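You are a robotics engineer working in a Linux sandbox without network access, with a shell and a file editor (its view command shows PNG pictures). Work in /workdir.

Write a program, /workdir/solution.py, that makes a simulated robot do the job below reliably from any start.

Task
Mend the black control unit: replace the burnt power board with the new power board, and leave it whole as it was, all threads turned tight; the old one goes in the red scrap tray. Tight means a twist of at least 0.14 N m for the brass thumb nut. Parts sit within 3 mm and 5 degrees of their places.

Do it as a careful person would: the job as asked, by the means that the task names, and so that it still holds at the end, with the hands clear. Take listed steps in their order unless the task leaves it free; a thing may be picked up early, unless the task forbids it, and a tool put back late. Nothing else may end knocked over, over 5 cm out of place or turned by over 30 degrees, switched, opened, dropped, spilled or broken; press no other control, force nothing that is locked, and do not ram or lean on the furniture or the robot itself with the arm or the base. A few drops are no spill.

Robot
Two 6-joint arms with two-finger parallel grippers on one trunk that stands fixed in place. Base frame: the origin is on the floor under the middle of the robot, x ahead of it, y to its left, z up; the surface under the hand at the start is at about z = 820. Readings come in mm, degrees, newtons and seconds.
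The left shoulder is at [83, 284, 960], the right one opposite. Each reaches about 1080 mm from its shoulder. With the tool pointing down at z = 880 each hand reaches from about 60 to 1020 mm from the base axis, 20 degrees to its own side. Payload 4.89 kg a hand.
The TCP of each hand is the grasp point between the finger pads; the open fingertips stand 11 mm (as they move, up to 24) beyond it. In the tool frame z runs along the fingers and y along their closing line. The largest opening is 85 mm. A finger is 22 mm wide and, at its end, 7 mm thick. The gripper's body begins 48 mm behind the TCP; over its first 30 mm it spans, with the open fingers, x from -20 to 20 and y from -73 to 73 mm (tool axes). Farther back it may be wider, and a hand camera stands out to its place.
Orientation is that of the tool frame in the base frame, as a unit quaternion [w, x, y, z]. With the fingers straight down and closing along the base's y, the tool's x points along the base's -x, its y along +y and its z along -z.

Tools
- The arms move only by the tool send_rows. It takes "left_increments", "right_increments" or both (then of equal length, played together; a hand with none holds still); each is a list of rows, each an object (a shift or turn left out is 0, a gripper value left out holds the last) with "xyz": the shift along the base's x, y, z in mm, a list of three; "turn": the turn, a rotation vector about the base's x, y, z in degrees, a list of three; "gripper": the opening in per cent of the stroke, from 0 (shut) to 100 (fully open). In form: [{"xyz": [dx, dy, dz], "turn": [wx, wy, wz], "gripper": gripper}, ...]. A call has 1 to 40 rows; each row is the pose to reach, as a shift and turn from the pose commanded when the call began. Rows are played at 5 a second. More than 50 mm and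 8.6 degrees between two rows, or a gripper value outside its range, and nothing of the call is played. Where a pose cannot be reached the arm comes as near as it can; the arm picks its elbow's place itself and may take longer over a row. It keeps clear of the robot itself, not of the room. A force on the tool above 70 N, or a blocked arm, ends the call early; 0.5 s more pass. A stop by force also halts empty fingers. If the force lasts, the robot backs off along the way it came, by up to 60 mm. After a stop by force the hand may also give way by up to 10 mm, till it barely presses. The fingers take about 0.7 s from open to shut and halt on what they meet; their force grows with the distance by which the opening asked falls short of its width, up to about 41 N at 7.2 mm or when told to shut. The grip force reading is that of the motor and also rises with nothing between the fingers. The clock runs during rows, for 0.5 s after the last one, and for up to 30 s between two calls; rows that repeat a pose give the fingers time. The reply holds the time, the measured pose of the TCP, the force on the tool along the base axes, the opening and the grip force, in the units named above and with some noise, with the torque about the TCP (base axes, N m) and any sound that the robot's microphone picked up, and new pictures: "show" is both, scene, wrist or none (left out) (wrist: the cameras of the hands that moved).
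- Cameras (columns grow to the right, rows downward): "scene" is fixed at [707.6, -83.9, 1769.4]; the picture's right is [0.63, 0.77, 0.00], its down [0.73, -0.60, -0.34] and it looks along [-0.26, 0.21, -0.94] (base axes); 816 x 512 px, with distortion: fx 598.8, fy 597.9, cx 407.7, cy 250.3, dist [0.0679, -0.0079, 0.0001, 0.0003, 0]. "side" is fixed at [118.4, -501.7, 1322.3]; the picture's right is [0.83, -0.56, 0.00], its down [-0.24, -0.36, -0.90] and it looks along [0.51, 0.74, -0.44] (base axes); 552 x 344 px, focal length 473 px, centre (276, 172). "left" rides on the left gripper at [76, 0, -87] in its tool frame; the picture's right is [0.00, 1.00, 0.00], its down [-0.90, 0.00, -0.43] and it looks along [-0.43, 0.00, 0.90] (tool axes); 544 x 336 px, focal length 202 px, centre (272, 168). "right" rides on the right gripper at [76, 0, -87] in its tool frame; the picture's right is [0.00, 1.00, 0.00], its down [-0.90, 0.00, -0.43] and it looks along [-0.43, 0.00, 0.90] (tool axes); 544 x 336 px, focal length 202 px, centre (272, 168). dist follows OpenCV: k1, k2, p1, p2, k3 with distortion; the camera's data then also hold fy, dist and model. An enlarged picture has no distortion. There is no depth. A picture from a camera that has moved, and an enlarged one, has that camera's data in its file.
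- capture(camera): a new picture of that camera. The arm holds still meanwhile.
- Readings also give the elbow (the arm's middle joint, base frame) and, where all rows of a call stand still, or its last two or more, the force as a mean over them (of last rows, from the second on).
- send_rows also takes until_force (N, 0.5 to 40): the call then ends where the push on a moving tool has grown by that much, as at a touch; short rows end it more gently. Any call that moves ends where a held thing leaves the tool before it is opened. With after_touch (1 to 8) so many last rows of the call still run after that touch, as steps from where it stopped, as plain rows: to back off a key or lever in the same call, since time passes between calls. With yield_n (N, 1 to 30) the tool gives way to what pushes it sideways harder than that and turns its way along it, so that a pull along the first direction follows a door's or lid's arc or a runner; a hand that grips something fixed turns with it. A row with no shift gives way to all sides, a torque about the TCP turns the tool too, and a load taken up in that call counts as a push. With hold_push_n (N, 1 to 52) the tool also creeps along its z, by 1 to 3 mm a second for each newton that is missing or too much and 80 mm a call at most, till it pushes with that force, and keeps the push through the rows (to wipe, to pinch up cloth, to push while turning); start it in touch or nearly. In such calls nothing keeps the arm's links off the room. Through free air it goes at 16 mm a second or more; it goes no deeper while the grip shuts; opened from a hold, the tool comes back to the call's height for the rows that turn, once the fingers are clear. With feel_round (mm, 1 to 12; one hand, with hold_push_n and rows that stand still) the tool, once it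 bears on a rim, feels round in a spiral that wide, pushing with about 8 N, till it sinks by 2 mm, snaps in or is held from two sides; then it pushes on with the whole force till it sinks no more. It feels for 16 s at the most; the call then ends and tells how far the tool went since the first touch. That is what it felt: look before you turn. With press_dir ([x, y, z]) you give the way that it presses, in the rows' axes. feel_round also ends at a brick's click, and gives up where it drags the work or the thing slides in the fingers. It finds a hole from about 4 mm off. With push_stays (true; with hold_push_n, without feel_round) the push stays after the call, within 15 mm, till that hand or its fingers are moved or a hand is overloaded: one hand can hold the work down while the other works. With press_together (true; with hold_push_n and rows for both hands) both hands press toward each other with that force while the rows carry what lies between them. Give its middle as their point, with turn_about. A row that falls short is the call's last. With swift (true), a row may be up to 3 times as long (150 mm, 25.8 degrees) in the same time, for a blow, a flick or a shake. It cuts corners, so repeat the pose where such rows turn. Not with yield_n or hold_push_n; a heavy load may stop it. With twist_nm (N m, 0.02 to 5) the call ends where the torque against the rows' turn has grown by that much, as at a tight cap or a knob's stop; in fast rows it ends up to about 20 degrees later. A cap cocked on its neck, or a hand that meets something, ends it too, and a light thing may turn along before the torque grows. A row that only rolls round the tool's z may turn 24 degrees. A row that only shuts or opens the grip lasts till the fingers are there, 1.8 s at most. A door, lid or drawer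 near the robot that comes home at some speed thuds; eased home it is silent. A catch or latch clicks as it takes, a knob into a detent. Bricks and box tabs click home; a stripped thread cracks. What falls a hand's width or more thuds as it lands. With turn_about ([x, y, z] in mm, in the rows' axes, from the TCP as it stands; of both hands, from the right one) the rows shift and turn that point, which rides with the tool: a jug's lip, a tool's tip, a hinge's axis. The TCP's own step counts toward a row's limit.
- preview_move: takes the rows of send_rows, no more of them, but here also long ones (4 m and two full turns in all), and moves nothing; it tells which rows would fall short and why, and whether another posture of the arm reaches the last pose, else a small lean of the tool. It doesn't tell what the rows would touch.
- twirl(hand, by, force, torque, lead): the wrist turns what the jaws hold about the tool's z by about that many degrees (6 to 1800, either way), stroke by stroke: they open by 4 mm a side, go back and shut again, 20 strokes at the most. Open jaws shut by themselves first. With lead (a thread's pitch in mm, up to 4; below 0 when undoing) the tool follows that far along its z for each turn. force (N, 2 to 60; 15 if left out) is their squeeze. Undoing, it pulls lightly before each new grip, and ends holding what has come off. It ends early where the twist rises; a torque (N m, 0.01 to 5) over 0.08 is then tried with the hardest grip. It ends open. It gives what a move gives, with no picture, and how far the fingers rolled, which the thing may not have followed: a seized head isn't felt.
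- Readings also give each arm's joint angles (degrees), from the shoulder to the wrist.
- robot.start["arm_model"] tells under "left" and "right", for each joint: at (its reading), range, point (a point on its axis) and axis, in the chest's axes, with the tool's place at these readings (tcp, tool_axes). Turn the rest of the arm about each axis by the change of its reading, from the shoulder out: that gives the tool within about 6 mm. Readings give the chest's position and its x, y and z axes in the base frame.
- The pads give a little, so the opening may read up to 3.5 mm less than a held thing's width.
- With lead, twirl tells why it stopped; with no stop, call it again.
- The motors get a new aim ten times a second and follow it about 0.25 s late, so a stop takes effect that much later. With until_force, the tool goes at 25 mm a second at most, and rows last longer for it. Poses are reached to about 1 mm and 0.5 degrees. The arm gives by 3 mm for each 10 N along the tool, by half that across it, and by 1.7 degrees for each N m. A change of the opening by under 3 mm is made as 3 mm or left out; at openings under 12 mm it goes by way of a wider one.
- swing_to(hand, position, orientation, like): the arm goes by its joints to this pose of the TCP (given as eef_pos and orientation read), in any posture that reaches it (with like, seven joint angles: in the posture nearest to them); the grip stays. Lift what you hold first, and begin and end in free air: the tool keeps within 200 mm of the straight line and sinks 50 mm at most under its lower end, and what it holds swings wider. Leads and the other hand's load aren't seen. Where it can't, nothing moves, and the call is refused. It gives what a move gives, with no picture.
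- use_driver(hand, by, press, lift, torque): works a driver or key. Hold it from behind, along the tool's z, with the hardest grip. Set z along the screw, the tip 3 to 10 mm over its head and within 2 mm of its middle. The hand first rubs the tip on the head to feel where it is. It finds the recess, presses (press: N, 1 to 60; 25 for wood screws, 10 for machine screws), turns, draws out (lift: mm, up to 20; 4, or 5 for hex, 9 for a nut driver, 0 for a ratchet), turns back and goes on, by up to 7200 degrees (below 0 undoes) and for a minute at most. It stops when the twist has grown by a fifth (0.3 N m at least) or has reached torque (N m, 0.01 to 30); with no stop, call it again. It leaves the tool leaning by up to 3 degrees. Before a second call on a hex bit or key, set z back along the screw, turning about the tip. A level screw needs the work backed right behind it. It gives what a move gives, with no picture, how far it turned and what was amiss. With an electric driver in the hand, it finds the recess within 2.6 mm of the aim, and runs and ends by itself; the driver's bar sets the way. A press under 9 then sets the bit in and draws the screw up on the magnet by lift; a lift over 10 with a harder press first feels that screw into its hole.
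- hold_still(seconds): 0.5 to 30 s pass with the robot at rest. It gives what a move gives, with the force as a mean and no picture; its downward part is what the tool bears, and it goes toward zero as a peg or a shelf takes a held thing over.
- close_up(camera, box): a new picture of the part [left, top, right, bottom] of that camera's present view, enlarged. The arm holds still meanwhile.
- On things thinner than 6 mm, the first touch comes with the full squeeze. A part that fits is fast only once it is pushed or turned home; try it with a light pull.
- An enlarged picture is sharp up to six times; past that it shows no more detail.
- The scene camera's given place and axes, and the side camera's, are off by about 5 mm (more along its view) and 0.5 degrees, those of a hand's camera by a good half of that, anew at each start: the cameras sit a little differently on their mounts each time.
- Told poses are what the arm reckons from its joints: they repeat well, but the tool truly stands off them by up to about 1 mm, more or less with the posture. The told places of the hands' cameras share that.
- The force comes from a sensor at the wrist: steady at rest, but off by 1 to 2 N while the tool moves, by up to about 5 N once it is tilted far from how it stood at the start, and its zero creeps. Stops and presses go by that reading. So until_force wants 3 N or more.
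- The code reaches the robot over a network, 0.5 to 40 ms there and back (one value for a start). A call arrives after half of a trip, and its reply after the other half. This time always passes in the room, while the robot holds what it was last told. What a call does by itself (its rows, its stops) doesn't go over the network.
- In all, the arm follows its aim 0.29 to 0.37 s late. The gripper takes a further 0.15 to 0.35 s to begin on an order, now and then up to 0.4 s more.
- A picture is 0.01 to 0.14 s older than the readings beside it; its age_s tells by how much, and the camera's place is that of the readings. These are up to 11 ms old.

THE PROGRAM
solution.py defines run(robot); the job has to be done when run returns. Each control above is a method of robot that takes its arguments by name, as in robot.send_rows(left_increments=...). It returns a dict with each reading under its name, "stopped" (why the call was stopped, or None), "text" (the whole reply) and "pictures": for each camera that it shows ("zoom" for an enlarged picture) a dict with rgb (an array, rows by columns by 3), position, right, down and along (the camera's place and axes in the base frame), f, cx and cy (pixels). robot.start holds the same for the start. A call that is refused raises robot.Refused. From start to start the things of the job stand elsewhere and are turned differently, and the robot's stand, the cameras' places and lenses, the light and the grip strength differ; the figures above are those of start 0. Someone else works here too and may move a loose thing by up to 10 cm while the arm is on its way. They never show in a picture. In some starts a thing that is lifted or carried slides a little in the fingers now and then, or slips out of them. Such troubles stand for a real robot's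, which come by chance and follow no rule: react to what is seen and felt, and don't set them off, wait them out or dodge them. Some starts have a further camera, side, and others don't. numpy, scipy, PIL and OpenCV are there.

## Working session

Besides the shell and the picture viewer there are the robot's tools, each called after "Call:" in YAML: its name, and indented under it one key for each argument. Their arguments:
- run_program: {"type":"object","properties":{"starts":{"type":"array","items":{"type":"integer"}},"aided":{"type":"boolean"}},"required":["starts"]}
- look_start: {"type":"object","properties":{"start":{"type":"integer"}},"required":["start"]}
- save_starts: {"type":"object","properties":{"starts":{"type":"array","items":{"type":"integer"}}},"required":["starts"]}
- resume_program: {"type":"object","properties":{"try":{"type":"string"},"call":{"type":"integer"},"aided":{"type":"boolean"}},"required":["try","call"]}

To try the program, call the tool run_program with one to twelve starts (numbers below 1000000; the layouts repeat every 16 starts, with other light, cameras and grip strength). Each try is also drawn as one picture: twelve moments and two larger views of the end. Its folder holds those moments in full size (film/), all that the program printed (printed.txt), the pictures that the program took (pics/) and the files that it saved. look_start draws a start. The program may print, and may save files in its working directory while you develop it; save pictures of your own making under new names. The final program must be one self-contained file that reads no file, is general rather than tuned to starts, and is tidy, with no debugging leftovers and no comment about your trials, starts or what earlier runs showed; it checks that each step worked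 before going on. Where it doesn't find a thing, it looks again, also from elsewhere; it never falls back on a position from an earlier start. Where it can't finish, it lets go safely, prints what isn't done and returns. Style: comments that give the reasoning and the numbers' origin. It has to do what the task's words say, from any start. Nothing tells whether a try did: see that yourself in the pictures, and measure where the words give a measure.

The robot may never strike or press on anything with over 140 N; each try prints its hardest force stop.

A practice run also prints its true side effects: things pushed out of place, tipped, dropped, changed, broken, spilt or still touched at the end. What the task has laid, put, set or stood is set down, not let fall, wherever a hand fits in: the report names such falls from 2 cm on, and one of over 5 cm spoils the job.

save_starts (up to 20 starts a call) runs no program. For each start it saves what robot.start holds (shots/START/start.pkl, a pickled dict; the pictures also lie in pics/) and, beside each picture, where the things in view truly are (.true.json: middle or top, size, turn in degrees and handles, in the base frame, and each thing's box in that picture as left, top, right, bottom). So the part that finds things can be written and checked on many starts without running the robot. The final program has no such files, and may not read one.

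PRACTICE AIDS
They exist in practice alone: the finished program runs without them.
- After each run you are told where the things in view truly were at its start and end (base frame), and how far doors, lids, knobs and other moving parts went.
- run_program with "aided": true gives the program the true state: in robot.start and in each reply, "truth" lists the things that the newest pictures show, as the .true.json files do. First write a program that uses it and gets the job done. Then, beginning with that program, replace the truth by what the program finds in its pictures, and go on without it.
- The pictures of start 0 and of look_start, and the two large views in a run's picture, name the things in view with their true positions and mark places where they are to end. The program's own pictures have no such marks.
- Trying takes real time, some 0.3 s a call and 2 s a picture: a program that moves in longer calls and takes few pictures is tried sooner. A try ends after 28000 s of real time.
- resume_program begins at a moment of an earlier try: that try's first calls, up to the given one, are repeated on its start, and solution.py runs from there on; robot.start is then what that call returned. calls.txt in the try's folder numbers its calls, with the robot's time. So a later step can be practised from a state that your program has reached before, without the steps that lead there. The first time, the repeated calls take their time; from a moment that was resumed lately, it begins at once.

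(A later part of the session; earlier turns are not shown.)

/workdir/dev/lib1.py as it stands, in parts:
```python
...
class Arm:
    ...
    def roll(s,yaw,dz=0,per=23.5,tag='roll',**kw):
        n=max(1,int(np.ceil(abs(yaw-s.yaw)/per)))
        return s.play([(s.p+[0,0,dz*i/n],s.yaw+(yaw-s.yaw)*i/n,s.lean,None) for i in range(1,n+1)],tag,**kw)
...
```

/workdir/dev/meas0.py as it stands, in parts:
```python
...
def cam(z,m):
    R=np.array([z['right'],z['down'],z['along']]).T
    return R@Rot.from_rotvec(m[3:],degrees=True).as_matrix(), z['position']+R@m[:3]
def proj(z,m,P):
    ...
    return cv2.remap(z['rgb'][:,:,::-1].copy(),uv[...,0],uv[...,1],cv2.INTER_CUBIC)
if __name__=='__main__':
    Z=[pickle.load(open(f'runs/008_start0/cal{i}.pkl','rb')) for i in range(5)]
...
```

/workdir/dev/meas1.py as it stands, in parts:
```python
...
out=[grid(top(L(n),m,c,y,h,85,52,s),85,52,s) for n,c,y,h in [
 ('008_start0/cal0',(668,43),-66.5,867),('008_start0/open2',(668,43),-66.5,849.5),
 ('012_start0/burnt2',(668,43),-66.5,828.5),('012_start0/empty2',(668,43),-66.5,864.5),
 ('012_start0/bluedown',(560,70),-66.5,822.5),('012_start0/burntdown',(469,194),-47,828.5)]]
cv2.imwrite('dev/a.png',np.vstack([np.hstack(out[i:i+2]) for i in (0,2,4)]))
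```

View /workdir/dev/m0.png

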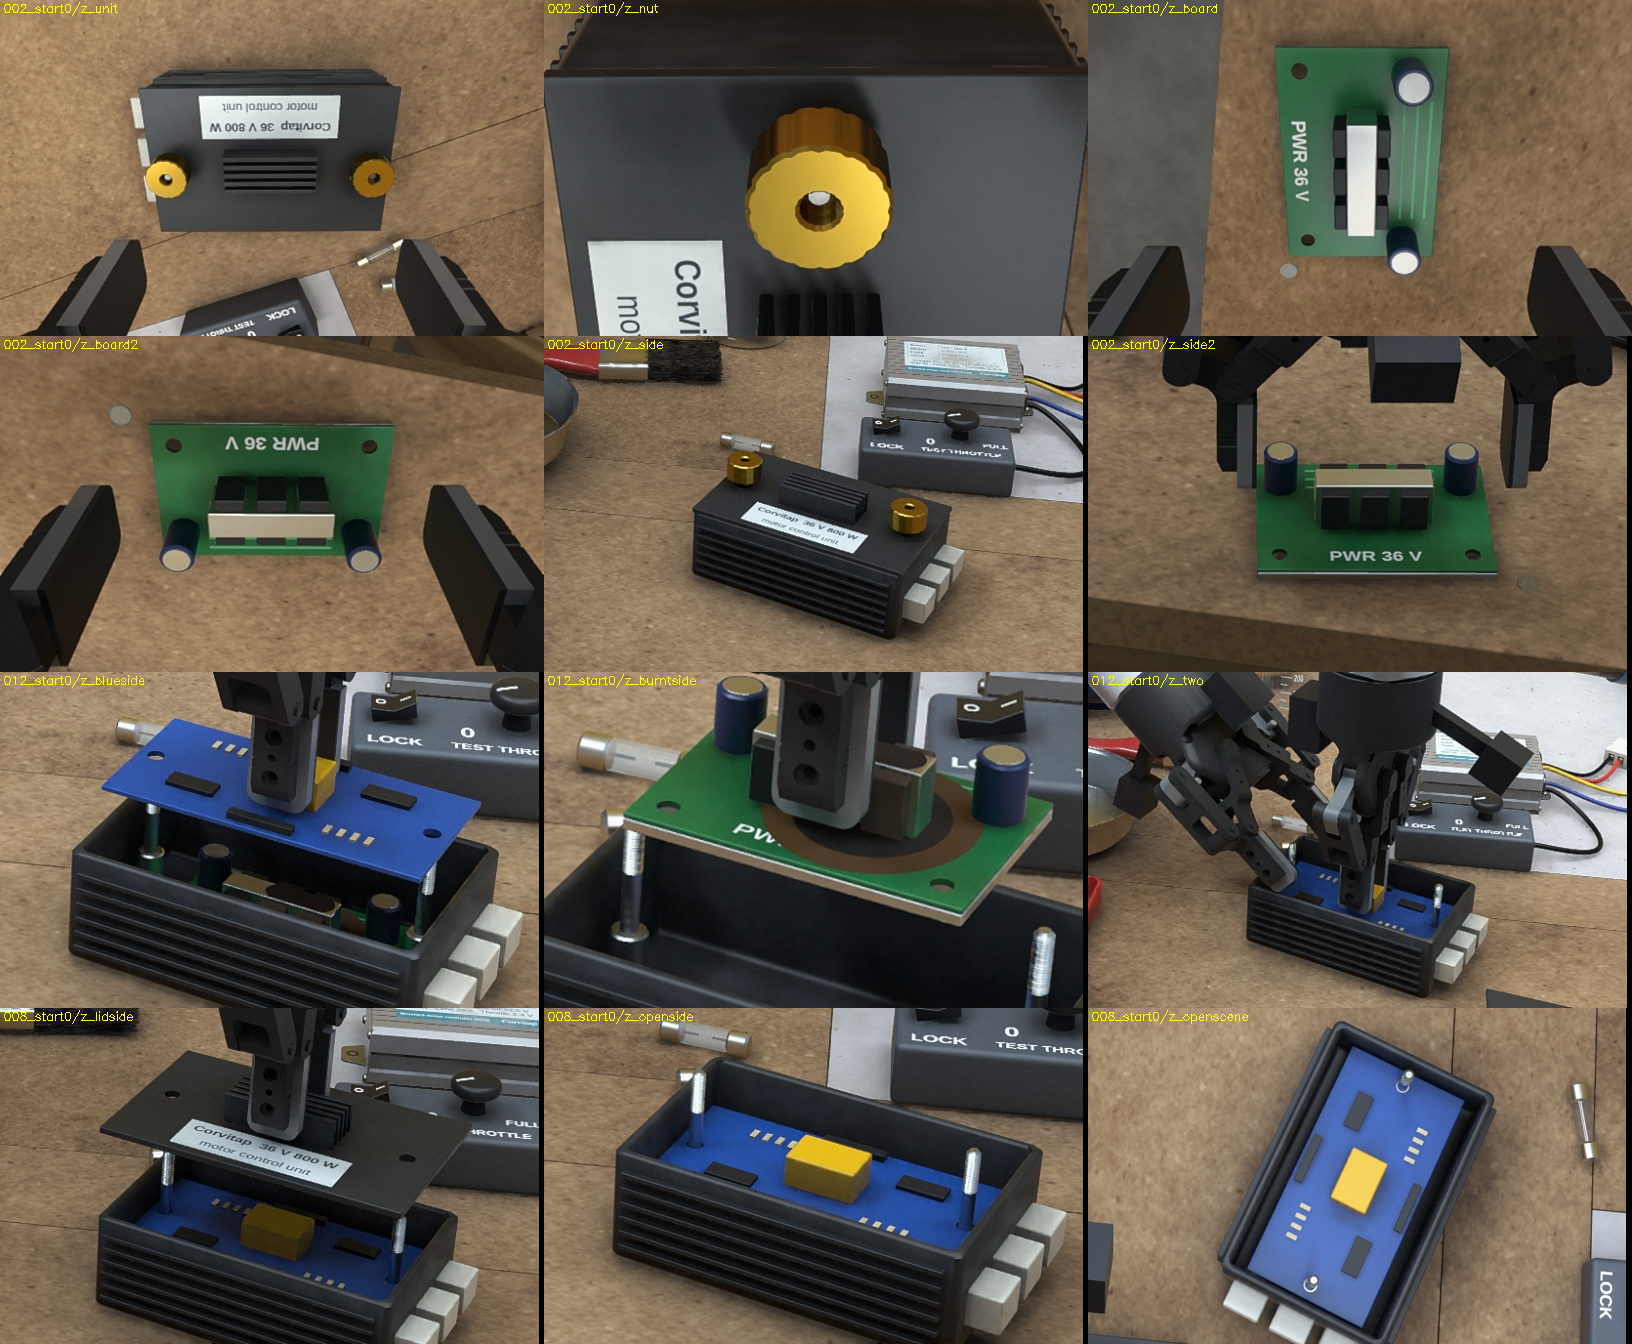

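```bash
cd /workdir; cat > dev/src/10_geometry.py <<'EOF'
# ----------------------------------------------------------------------------
# Poses: 4 x 4 matrices in the base frame, in mm and degrees.
# ----------------------------------------------------------------------------

UP = np.array([0.0, 0.0, 1.0])


def pose(xyz=(0, 0, 0), turn=(0, 0, 0)):
    """The pose with this shift and this rotation vector."""
    T = np.eye(4)
    T[:3, :3] = Rotation.from_rotvec(turn, degrees=True).as_matrix()
    T[:3, 3] = xyz
    return T


def flat(x, y, z, yaw=0.0):
    """The pose of a thing that lies level."""
    return pose((x, y, z), (0, 0, yaw))


def lifted(T, height):
    return pose((0, 0, height)) @ T


def apply(T, points):
    return np.asarray(points, float) @ T[:3, :3].T + T[:3, 3]


def turn_of(T):
    return Rotation.from_matrix(T[:3, :3]).as_rotvec(degrees=True)


def yaw_of(T):
    return np.degrees(np.arctan2(T[1, 0], T[0, 0]))


def tilt_of(T):
    return np.degrees(np.arccos(np.clip(T[2, 2], -1, 1)))


def levelled(T):
    return flat(*T[:3, 3], yaw_of(T))


def apart(A, B):
    """Distance and angle between two poses."""
    return norm(A[:3, 3] - B[:3, 3]), norm(turn_of(inv(A) @ B))


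def wrap(angle):
    return (angle + 180) % 360 - 180


def heading(angle):
    return np.array([np.cos(np.radians(angle)), np.sin(np.radians(angle)), 0.0])
EOF
cat > dev/src/00_head.py <<'EOF'
import itertools

import cv2
import numpy as np
from numpy.linalg import inv, norm
from scipy.ndimage import gaussian_filter1d
from scipy.optimize import least_squares
from scipy.spatial.transform import Rotation


EOF
cat > dev/src/20_parts.py <<'EOF'
# ----------------------------------------------------------------------------
# The parts. Sizes are their measured shapes. A part's frame lies in the middle
# of its underside, with x along its length and z up.
# ----------------------------------------------------------------------------

# Weights on log R, G, B that make a face stand out from what surrounds it.
# Differences of logs do not change with exposure or colour cast.
CUES = {
    'white': (0.33, 0.33, 0.33), 'dark': (-0.8, -0.2, 0.0),
    'green': (-1.0, 1.3, -0.3), 'blue': (-1.0, 0.0, 1.0),
    'red': (1.0, -1.0, 0.0), 'brass': (0.5, 1.0, -0.5),
}


def box_edge(half, z, cue, at=(0, 0), low=None, step=4.0, corner=2.0):
    """Points on a rectangle's outline: place, the same edge's foot, outward normal, cue."""
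    rows = []
    for axis, side in itertools.product((0, 1), (-1, 1)):
        run = half[1 - axis] - corner
        for s in np.linspace(-run, run, max(2, int(2 * run / step) + 1)):
            p, n = np.array([*at, z], float), np.zeros(3)
            p[axis] += side * half[axis]
            p[1 - axis] += s
            n[axis] = side
            rows.append([*p, *p[:2], z if low is None else low, *n, *CUES[cue]])
    return np.array(rows)


def round_edge(radius, z, cue, at=(0, 0), low=None, count=12):
    """The same for a disc or, with a negative radius, a hole."""
    rows = []
    for angle in np.arange(count) * 360 / count:
        n = heading(angle)
        p = np.array([*at, z]) + radius * n
        rows.append([*p, *p[:2], z if low is None else low, *n, *CUES[cue]])
    return np.array(rows)
EOF
cat > dev/src/30_vision.py <<'EOF'
class View:
    """An undistorted picture and the pose of the camera that took it."""

    def __init__(self, picture, mount=np.eye(4)):
        self.rgb = np.asarray(picture['rgb'], np.float32)
        self.f = picture['f']
        self.centre = np.array([picture['cx'], picture['cy']])
        self.told = np.eye(4)
        axes = np.array([picture[key] for key in ('right', 'down', 'along')]).T
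        self.told[:3, :3] = Rotation.from_matrix(axes).as_matrix()
        self.told[:3, 3] = picture['position']
        self.mount = mount

    @property
    def camera(self):
        return self.told @ self.mount

    def project(self, points, mount=None):
        """Pixels of base-frame points, and the size of a pixel there in mm."""
        camera = self.camera if mount is None else self.told @ mount
        local = (np.asarray(points) - camera[:3, 3]) @ camera[:3, :3]
        pixel = np.maximum(local[..., 2], 1.0) / self.f
        return self.centre + local[..., :2] / pixel[..., None], pixel

    def holds(self, uv, margin=1):
        size = np.array(self.rgb.shape[1::-1])
        return np.all((uv >= margin) & (uv <= size - 1 - margin), axis=-1)

    def sample(self, uv):
        uv = uv.astype(np.float32)
        return cv2.remap(self.rgb, uv[..., 0], uv[..., 1], cv2.INTER_LINEAR,
                         borderMode=cv2.BORDER_REPLICATE)


def match_edges(view, edges, T, reach):
    """Seek each edge point of a part at T in the picture, up to reach mm across its edge.

    Returns the points found (part frame), their pixels, the edges' normals in the
    picture, and how many points were in view.
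    """
    top, foot, outward, cue = (edges[:, i:i + 3] for i in (0, 3, 6, 9))
    uv, pixel = view.project(apply(T, top))
    along = view.project(apply(T, top + np.cross(UP, outward)))[0] - uv
    along /= norm(along, axis=1, keepdims=True) + 1e-9
    across = along[:, ::-1] * (-1, 1)
    # Where a side wall faces the camera, the outline runs along its foot.
    foot_uv = view.project(apply(T, foot))[0]
    facing = np.sum((foot_uv - uv) * across, axis=1) > 0
    points = np.where(facing[:, None], foot, top)
    uv = np.where(facing[:, None], foot_uv, uv)
    shown = view.holds(uv, margin=4)

    span = max(reach / np.median(pixel), 2.0)
    step = max(0.5, span / 30)
    offsets = np.arange(-np.ceil(span / step) - 6, np.ceil(span / step) + 7) * step
    line = uv[:, None] + offsets[None, :, None] * across[:, None]
    colour = np.mean([view.sample(line + k * along[:, None]) for k in (-1.2, 0, 1.2)], axis=0)
    # The 8 grey levels added keep the grain of black faces from counting as an edge.
    level = np.einsum('nkc,nc->nk', np.log(colour + 8), cue)
    fall = -gaussian_filter1d(level, 2.0, axis=1, order=1) * 2.0 * np.sqrt(2 * np.pi)
    merit = np.sqrt(np.maximum(fall, 0)) * np.exp(-0.5 * (offsets / (1.2 * span)) ** 2)
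    peak = (fall >= np.roll(fall, 1, 1)) & (fall >= np.roll(fall, -1, 1)) & (abs(offsets) <= span)
    best = np.argmax(merit * peak, axis=1)
    rows = np.arange(len(edges))
    found = shown & peak[rows, best] & (fall[rows, best] > 0.15)
    # Logs pull an edge toward its dark side, so its place is taken from the plain colours.
    change = np.sum(gaussian_filter1d(colour, 1.0, axis=1, order=1) ** 2, axis=2)
    weight = change * (abs(np.arange(len(offsets)) - best[:, None]) <= 4) + 1e-9
    place = uv + (weight @ offsets / weight.sum(axis=1))[:, None] * across
    return points[found], place[found], across[found], shown.sum()


def edge_misfit(view, matched, T, mount=None):
    """How far, in pixels, each matched point lies off its edge."""
    points, place, across, _ = matched
    return np.sum((view.project(apply(T, points), mount)[0] - place) * across, axis=1)


def fit(views, edges, guess, slack, reaches=(5, 2.5, 1.2, 0.8), calibrate=False):
    """Move a part's pose until its edges lie on those in the pictures.

    slack: how far the guess is to be trusted along and about the part's axes (mm, degrees).
    With calibrate, the views' common camera mount is fitted too.
    Returns the pose and the share of its edge points in view that are borne out.
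    """
    # The mount's slack is the stated error of a hand camera: 3 mm, 0.3 degrees.
    slack = np.array([*slack, *([3, 3, 3, 0.4, 0.4, 0.4] if calibrate else [])], float)
    x = np.zeros(len(slack))

    def unpack(x):
        d = x * slack
        return guess @ pose(d[:3], d[3:6]), pose(d[6:9], d[9:]) if calibrate else None

    def misfit(x):
        T, mount = unpack(x)
        return np.concatenate([edge_misfit(v, m, T, mount) for v, m in zip(views, matches)])

    for reach in reaches:
        T, mount = unpack(x)
        matches = [match_edges(view, edges, T, reach) for view in views]
        if sum(len(m[0]) for m in matches) < 8:
            return guess, 0.0
        # Reweighting lets go of points that fell on fingers, shadows or other things.
        widest = max(1.0, 0.5 * reach / np.median(views[0].project(T[:3, 3])[1]))
        for width in np.geomspace(widest, max(0.7, widest / 4), 4):
            weight = 1 / (1 + (misfit(x) / width) ** 2) / width
            x = least_squares(lambda x: np.r_[misfit(x) * weight, x], x, method='lm', max_nfev=40).x
        if calibrate:
            for view in views:
                view.mount = unpack(x)[1]
    return unpack(x)[0], np.sum(abs(misfit(x)) < 1.5) / max(sum(m[3] for m in matches), len(edges) / 2)
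EOF
cat > dev/vis.py <<'EOF'
import glob,pickle,sys
for f in sorted(glob.glob('/workdir/dev/src/[0-3]*.py')): exec(compile(open(f).read(),f,'exec'))
np.set_printoptions(precision=2,suppress=True,linewidth=170)
def L(n): return pickle.load(open('/workdir/runs/'+n+'.pkl','rb'))
def overlay(view,edges,T,reach=.8,k=2):
    im=cv2.resize(view.rgb[:,:,::-1].astype(np.uint8),None,fx=k,fy=k,interpolation=cv2.INTER_CUBIC)
    uv=view.project(apply(T,edges[:,:3]))[0]
    for p in uv: cv2.circle(im,tuple(np.int32((p+.5)*k)),1,(0,0,255),-1)
    m=match_edges(view,edges,T,reach); e=edge_misfit(view,m,T)
    for p,r in zip(m[1],e): cv2.circle(im,tuple(np.int32((p+.5)*k)),2,(0,255,0) if abs(r)<1.5 else (255,0,255),-1)
    return im
def sheet(ims,cols,name,w=816):
    h=int(w*336/544); ims=[cv2.resize(i,(w,h),interpolation=cv2.INTER_AREA) for i in ims]
    while len(ims)%cols: ims.append(np.zeros_like(ims[0]))
    cv2.imwrite(name,np.vstack([np.hstack(ims[i:i+cols]) for i in range(0,len(ims),cols)]))
def show(T): return np.r_[T[:3,3],yaw_of(T),turn_of(inv(levelled(T))@T)[:2]]
def sides(views,edges,T,reach=1.5):
    """median outward misfit in mm per side"""
    out={}
    for v in views:
        for key in np.unique(edges[:,6:9].round(3),axis=0):
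            e=edges[np.all(edges[:,6:9].round(3)==key,1)]
            m=match_edges(v,e,T,reach)
            if len(m[0]): out.setdefault(tuple(key[:2]),[]).append(round(float(-np.median(edge_misfit(v,m,T)*v.project(apply(T,m[0]))[1])),2))
    for k,v in out.items(): print('   ',np.array(k),v)
EOF
cat > dev/t1.py <<'EOF'
exec(open('/workdir/dev/vis.py').read())
import time
V=[View(L('008_start0/cal%d'%i)) for i in range(5)]
label=box_edge((35,11),6,'white',at=(0,-27),step=2.5)
outl=box_edge((65,42),6,'dark',step=5)
for E in (label,np.r_[label,outl]):
    for v in V: v.mount=np.eye(4)
    t=time.time()
    T,q=fit(V,E,flat(668,43,861,-66.5),(5,5,.01,.01,.01,3),reaches=(7,5,2.5,1.2,.8,.8),calibrate=True)
    print(show(T),q,V[0].mount[:3,3],turn_of(V[0].mount),time.time()-t)
    sides(V,label,T); sides(V,outl,T)
np.save('dev/m0T.npy',V[0].mount)
sheet([overlay(v,E,T) for v in V],2,'dev/a.png')
EOF
python dev/t1.py
```

```text
[668.34  42.12 861.   -66.69  -0.     0.  ] 1.0 [ 0.49 -0.74  2.04] [-0.27 -0.04 -0.  ] 0.2271718978881836
    [-1.  0.] [-0.08, -0.07, -0.07, 0.06, -0.03]
    [ 0. -1.] [0.06, 0.11, -0.02, 0.05, -0.01]
    [0. 1.] [0.07, 0.02, 0.2, 0.03, -0.23]
    [1. 0.] [-0.02, -0.0, -0.04, -0.36, -0.1]
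    [-1.  0.] [-0.72, -0.68, -0.62, -0.53, -0.56]
    [ 0. -1.] [0.36, 0.74, -0.45, 0.22, -0.45]
    [0. 1.] [-0.59, -0.66, -0.17, -0.5, -0.08]
    [1. 0.] [-0.48, -0.63, -0.69, -0.68]
[668.17  42.07 861.   -66.88  -0.    -0.  ] 0.8903924221921515 [-0.03 -0.01  0.89] [-0.14  0.1   0.27] 0.25127196311950684
    [-1.  0.] [0.21, 0.08, 0.14, 0.48, 0.19]
    [ 0. -1.] [-0.02, 0.24, 0.18, 0.19, 0.25]
    [0. 1.] [0.33, 0.07, 0.1, 0.1, -0.37]
    [1. 0.] [0.31, 0.34, 0.3, -0.15, 0.07]
    [-1.  0.] [-0.12, -0.1, -0.17, -0.05, -0.24]
    [ 0. -1.] [0.37, 0.89, -0.24, 0.41, -0.22]
    [0. 1.] [0.01, -0.08, 0.19, 0.02, 0.23]
    [1. 0.] [0.02, -0.13, -0.09, -0.26]
```

```bash
cd /workdir; cat > dev/t1.py <<'EOF'
exec(open('/workdir/dev/vis.py').read())
V=[View(L('008_start0/cal%d'%i)) for i in range(5)]
label=box_edge((35,11),6,'white',at=(0,-27),step=2.5)
for v in V: v.centre-=.5
T,q=fit(V,label,flat(668,43,861,-66.5),(5,5,.01,.01,.01,3),reaches=(7,5,2.5,1.2,.8,.8),calibrate=True)
print(show(T),q,V[0].mount[:3,3],turn_of(V[0].mount)); sides(V,label,T)
outl=box_edge((64.5,41.5),6,'dark',step=5)
for v in V:
    T1,q=fit([v],label,T,(5,5,5,.01,.01,3)); print(show(T1),q, inv(T)[:3]@v.camera[:,3]); sides([v],label,T1); sides([v],outl,T1)
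sheet([overlay(v,np.r_[label,outl],T,k=3) for v in V[:4]],2,'dev/a.png',w=950)
EOF
python dev/t1.py
```

```text
[668.34  42.12 861.   -66.66  -0.     0.  ] 1.0 [ 0.33 -0.9   2.09] [-0.25 -0.06 -0.02]
    [-1.  0.] [-0.09, -0.06, -0.08, 0.09, -0.04]
    [ 0. -1.] [0.06, 0.1, -0.01, 0.04, -0.01]
    [0. 1.] [0.07, 0.03, 0.19, 0.02, -0.22]
    [1. 0.] [-0.03, 0.01, -0.03, -0.36, -0.12]
[668.35  42.1  861.05 -66.64   0.     0.  ] 1.0 [  2.52 -46.85 153.43]
    [-1.  0.] [-0.07]
    [ 0. -1.] [0.05]
    [0. 1.] [0.06]
    [1. 0.] [-0.07]
    [-1.  0.] [-0.27]
    [ 0. -1.] [0.92]
    [0. 1.] [-0.16]
    [1. 0.] [-0.04]
[668.34  42.08 861.15 -66.71  -0.     0.  ] 1.0 [-36.08  -9.39 148.93]
    [-1.  0.] [-0.04]
    [ 0. -1.] [0.04]
    [0. 1.] [0.05]
    [1. 0.] [-0.07]
    [-1.  0.] [-0.05]
    [ 0. -1.] [1.17]
    [0. 1.] [-0.22]
    [1. 0.] [-0.32]
[668.51  42.19 861.13 -66.63  -0.     0.  ] 1.0 [-18.62  42.6  158.53]
    [-1.  0.] [-0.07]
    [ 0. -1.] [0.08]
    [0. 1.] [0.07]
    [1. 0.] [-0.09]
    [-1.  0.] [-0.11]
    [ 0. -1.] [0.08]
    [0. 1.] [0.18]
    [1. 0.] [-0.34]
[668.19  42.37 860.77 -66.69  -0.    -0.  ] 1.0 [ 35.55  -4.55 148.83]
    [-1.  0.] [-0.08]
    [ 0. -1.] [0.05]
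    [0. 1.] [0.05]
    [1. 0.] [-0.04]
    [-1.  0.] [-0.14]
    [ 0. -1.] [0.74]
    [0. 1.] [0.07]
[667.88  42.1  860.37 -66.55   0.     0.  ] 1.0 [ 21.5   72.85 183.63]
    [-1.  0.] [0.05]
    [ 0. -1.] [-0.05]
    [0. 1.] [-0.12]
    [1. 0.] [0.04]
    [-1.  0.] [0.01]
    [ 0. -1.] [-0.07]
    [0. 1.] [0.75]
    [1. 0.] [0.15]
```

View /workdir/dev/a.png

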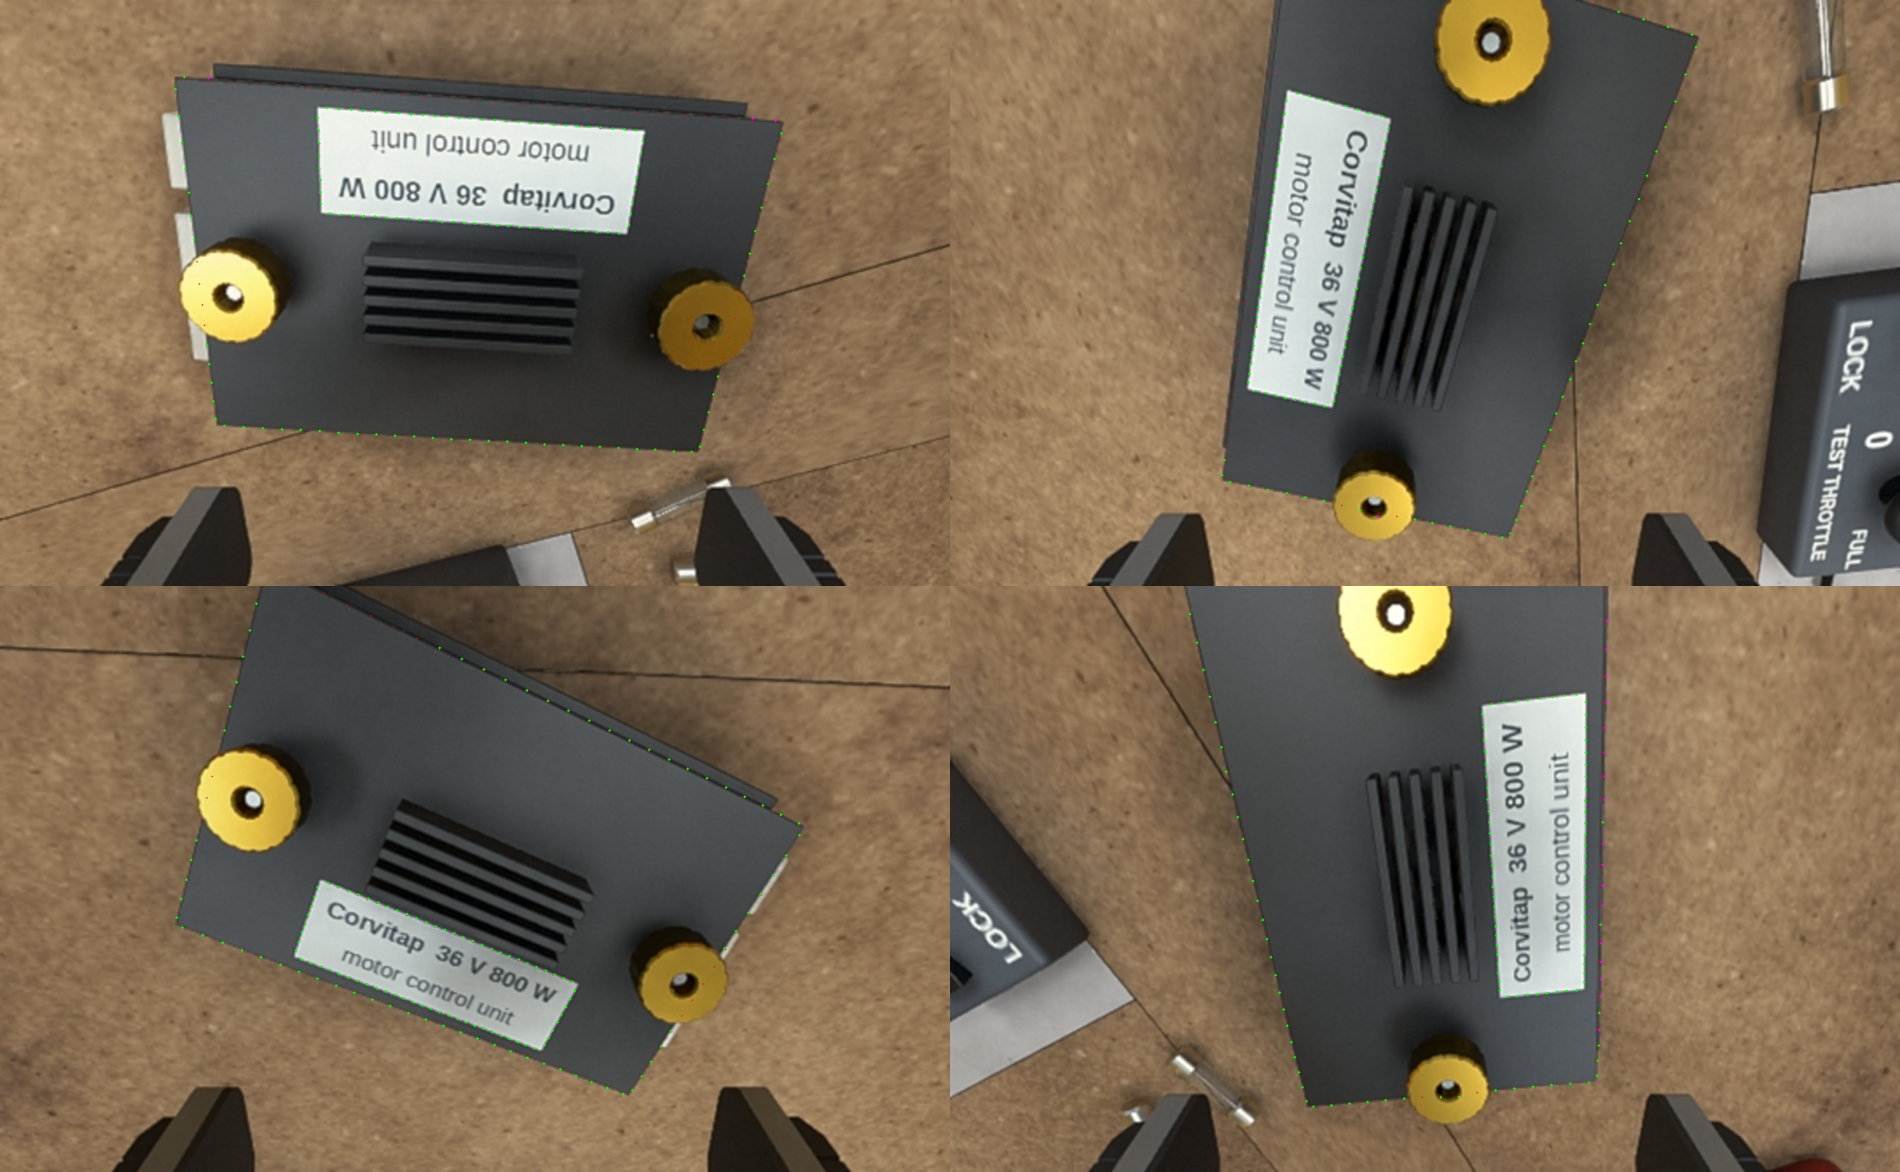

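```bash
cd /workdir; cat > dev/sfm.py <<'EOF'
exec(open('/workdir/dev/vis.py').read())
M=np.load('/workdir/dev/m0T.npy')
def VV(n):
    v=View(L(n),M); v.centre-=.5; return v
def sfm(make,par,items,keep=None,tie=None,reaches=(1.5,1,.8),prior=2.):
    """items: [(view,T)], each with a free pose"""
    names=list(par); x0=np.array([par[k] for k in names],float); x=np.r_[x0,np.zeros(6*len(items))]; n=len(names)
    def un(x): return make(**dict(zip(names,x[:n]))),[T@pose(x[n+6*i:n+6*i+3],x[n+6*i+3:n+6*i+6]) for i,(v,T) in enumerate(items)]
    for r in reaches:
        E,Ts=un(x); ms=[]
        for (v,_),T in zip(items,Ts):
            idx=np.arange(len(E)) if keep is None else np.where(keep(E,inv(T)[:3]@v.camera[:,3],v))[0]
            m=match_edges(v,E[idx],T,r); allp=np.r_[E[:,:3],E[:,3:6]]
            k=np.array([np.argmin(norm(allp-p,axis=1)) for p in m[0]]); ms.append((k,m))
        def res(x):
            E,Ts=un(x); allp=np.r_[E[:,:3],E[:,3:6]]
            pr=x[n:].reshape(-1,6)/[3,3,3,.15,.15,3]
            return np.concatenate([edge_misfit(v,(allp[k],*m[1:]),T) for (v,_),T,(k,m) in zip(items,Ts,ms)]+[(x[:n]-x0)/prior*.3,pr.ravel()*.3])
        s=least_squares(res,x,loss='cauchy',f_scale=.4); x=s.x
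    print({k:round(float(v),2) for k,v in zip(names,x)},'med',np.median(abs(s.fun)).round(3))
    E,Ts=un(x)
    for T in Ts: print('   ',show(T))
    return E,Ts
if __name__=='__main__':
  what=sys.argv[1]
  if what=='lid':
    def make(lx,ly,cx,cy,lz,hy,hr,hx):
        return np.r_[box_edge((lx,ly),lz,'white',at=(cx,cy),step=2.5),box_edge((65,hy),6,'dark',step=4),round_edge(-hr,6,'dark',(hx,0),low=3),round_edge(-hr,6,'dark',(-hx,0),low=3)]
    names=['008_start0/cal%d'%i for i in range(5)]+['002_start0/z_unit','002_start0/z_unit2','008_start0/lid','008_start0/liddown']
    V=[VV(n) for n in names]; lab=box_edge((35,11),6,'white',at=(0,-27),step=2.5)
    G=[flat(668,43,861,-66.5)]*8+[flat(690,-140,820,-45)]
    items=[(v,fit([v],lab,g,(5,5,2,2,2,3),reaches=(8,5,2.5,1))[0]) for v,g in zip(V,G)]
    def keep(E,c,v):
        inc=np.sum((E[:,:3]-c)*E[:,6:9],1)/c[2]
        white=E[:,9]>0; hole=E[:,5]==3
        return white|(hole&(v is V[-1]))|(~white&~hole&(inc>np.where((abs(E[:,7])>.5)&(v is not V[-1]),.3,.03)))
    E,Ts=sfm(make,dict(lx=35,ly=11,cx=0,cy=-27,lz=6.3,hy=41.6,hr=3,hx=52),items,keep)
  if what=='blue':
    def make(hy,hr,hx,bx,by,bz,cx,cy,chx,chy,cz):
        return np.r_[box_edge((59,hy),1.6,'blue',low=0),round_edge(-hr,1.6,'blue',(hx,0),low=0),round_edge(-hr,1.6,'blue',(-hx,0),low=0),box_edge((bx,by),bz,'brass',low=1.6)]
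    names=['008_start0/open1','008_start0/open2','012_start0/bluedown','009_start0/bluedown','012_start0/blueheld'][:3]+['012_start0/blueheld']
    V=[VV(n) for n in names]; par=dict(hy=30,hr=3.2,hx=52,bx=13,by=9,bz=15,cx=0,cy=0,chx=0,chy=0,cz=0)
    G=[flat(668,43,847,-66.5)]*2+[flat(560,70,820,-66.5),flat(668,43,885,-66.5)]
    items=[(v,fit([v],make(**par),g,(5,5,2,.2,.2,3),reaches=(8,5,2.5,1))[0]) for v,g in zip(V,G)]
    E,Ts=sfm(make,par,items)
  if what=='power':
    def make(hy,hr,hx,ho,bx,by,bz,cx,cy,cr,cz):
        return np.r_[box_edge((42,hy),4,'green',low=2.5,step=3),round_edge(-hr,4,'green',(hx,ho)),round_edge(-hr,4,'green',(-hx,ho)),box_edge((bx,by),bz,'white',step=3),round_edge(cr,cz,'white',(cx,cy)),round_edge(cr,cz,'white',(-cx,cy))]
    names=['002_start0/z_board','002_start0/z_board2','012_start0/burnt1','012_start0/burnt2','012_start0/burntdown','012_start0/burntheld']
    V=[VV(n) for n in names]; par=dict(hy=29,hr=2.7,hx=34,ho=-21,bx=20,by=4.7,bz=20,cx=31,cy=18,cr=4.3,cz=22)
    G=[flat(493,-34,820,-34)]*2+[flat(668,43,824,-66.5)]*2+[flat(469,194,824,-47),flat(668,43,892,-66.5)]
    items=[(v,fit([v],make(**par),g,(5,5,2,.2,.2,3),reaches=(8,5,2.5,1))[0]) for v,g in zip(V,G)]
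    E,Ts=sfm(make,par,items)
  sheet([overlay(v,E,T) for v,T in zip(V,Ts)],3,'dev/a.png',w=640)
EOF
python dev/sfm.py lid; python dev/sfm.py blue; cp dev/a.png dev/b.png; python dev/sfm.py power; python -c "
import cv2,numpy as np; cv2.imwrite('dev/a.png',np.vstack([cv2.imread('dev/b.png'),cv2.imread('dev/a.png')]))"
```

```text
{'lx': 35.18, 'ly': 11.13, 'cx': 0.02, 'cy': -27.05, 'lz': 6.6, 'hy': 42.0, 'hr': 2.46, 'hx': 53.41} med 0.07
    [668.41  42.34 860.94 -66.88  -0.05  -0.04]
    [668.48  42.   860.8  -66.84   0.19  -0.05]
    [668.32  41.79 860.79 -66.84  -0.01  -0.08]
    [667.87  42.47 860.88 -66.88  -0.05  -0.18]
    [667.58  41.76 860.36 -66.91   0.48  -0.01]
    [668.63  42.35 860.87 -66.86   0.01  -0.11]
    [668.    42.16 861.73 -66.89  -0.03   0.11]
    [668.69  42.32 861.1  -66.44   0.2    0.15]
    [ 688.81 -140.5   826.98  -45.33    0.01    7.95]
{'hy': 29.0, 'hr': 2.65, 'hx': 34.16, 'ho': -21.11, 'bx': 20.05, 'by': 4.95, 'bz': 20.44, 'cx': 31.09, 'cy': 18.01, 'cr': 4.36, 'cz': 21.98} med 0.167
    [494.43 -34.83 819.53 -34.57  -0.15  -0.05]
    [493.96 -33.67 820.3  -34.61  -0.4    0.04]
    [668.06  42.95 823.99 -66.58   0.1    0.03]
    [668.5   43.14 823.67 -66.52  -0.07   0.15]
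    [468.1  193.45 823.38 -47.19   0.06   0.01]
    [667.29  42.7  893.41 -66.48   0.05  -0.35]Traceback (most recent call last):
  File "/workdir/dev/sfm.py", line 45, in <module>
    E,Ts=sfm(make,par,items)
         ~~~^^^^^^^^^^^^^^^^
  File "/workdir/dev/sfm.py", line 19, in sfm
    s=least_squares(res,x,loss='cauchy',f_scale=.4); x=s.x
    return func(*args, **kwargs)
    result = trf(vector_fun.fun, vector_fun.jac, x0, f0, J0, lb, ub, ftol, xtol,
                 gtol, max_nfev, x_scale, loss_function, tr_solver,
                 tr_options.copy(), verbose, callback=callback_wrapped)
    return trf_no_bounds(
        fun, jac, x0, f0, J0, ftol, xtol, gtol, max_nfev, x_scale,
        loss_function, tr_solver, tr_options, verbose, callback=callback)
    f_new = fun(x_new)
    self._update_fun()
    ~~~~~~~~~~~~~~~~^^
    self.f = self.fun_wrapped(xp_copy(self.x))
             ~~~~~~~~~~~~~~~~^^^^^^^^^^^^^^^^^
    return np.atleast_1d(self.fun(x))
                         ~~~~~~~~^^^
    return self.f(x, *self.args, **self.kwargs)
           ~~~~~~^^^^^^^^^^^^^^^^^^^^^^^^^^^^^^
  File "/workdir/dev/sfm.py", line 18, in res
    return np.concatenate([edge_misfit(v,(allp[k],*m[1:]),T) for (v,_),T,(k,m) in zip(items,Ts,ms)]+[(x[:n]-x0)/prior*.3,pr.ravel()*.3])
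                                          ~~~~^^^
IndexError: index 256 is out of bounds for axis 0 with size 256
```

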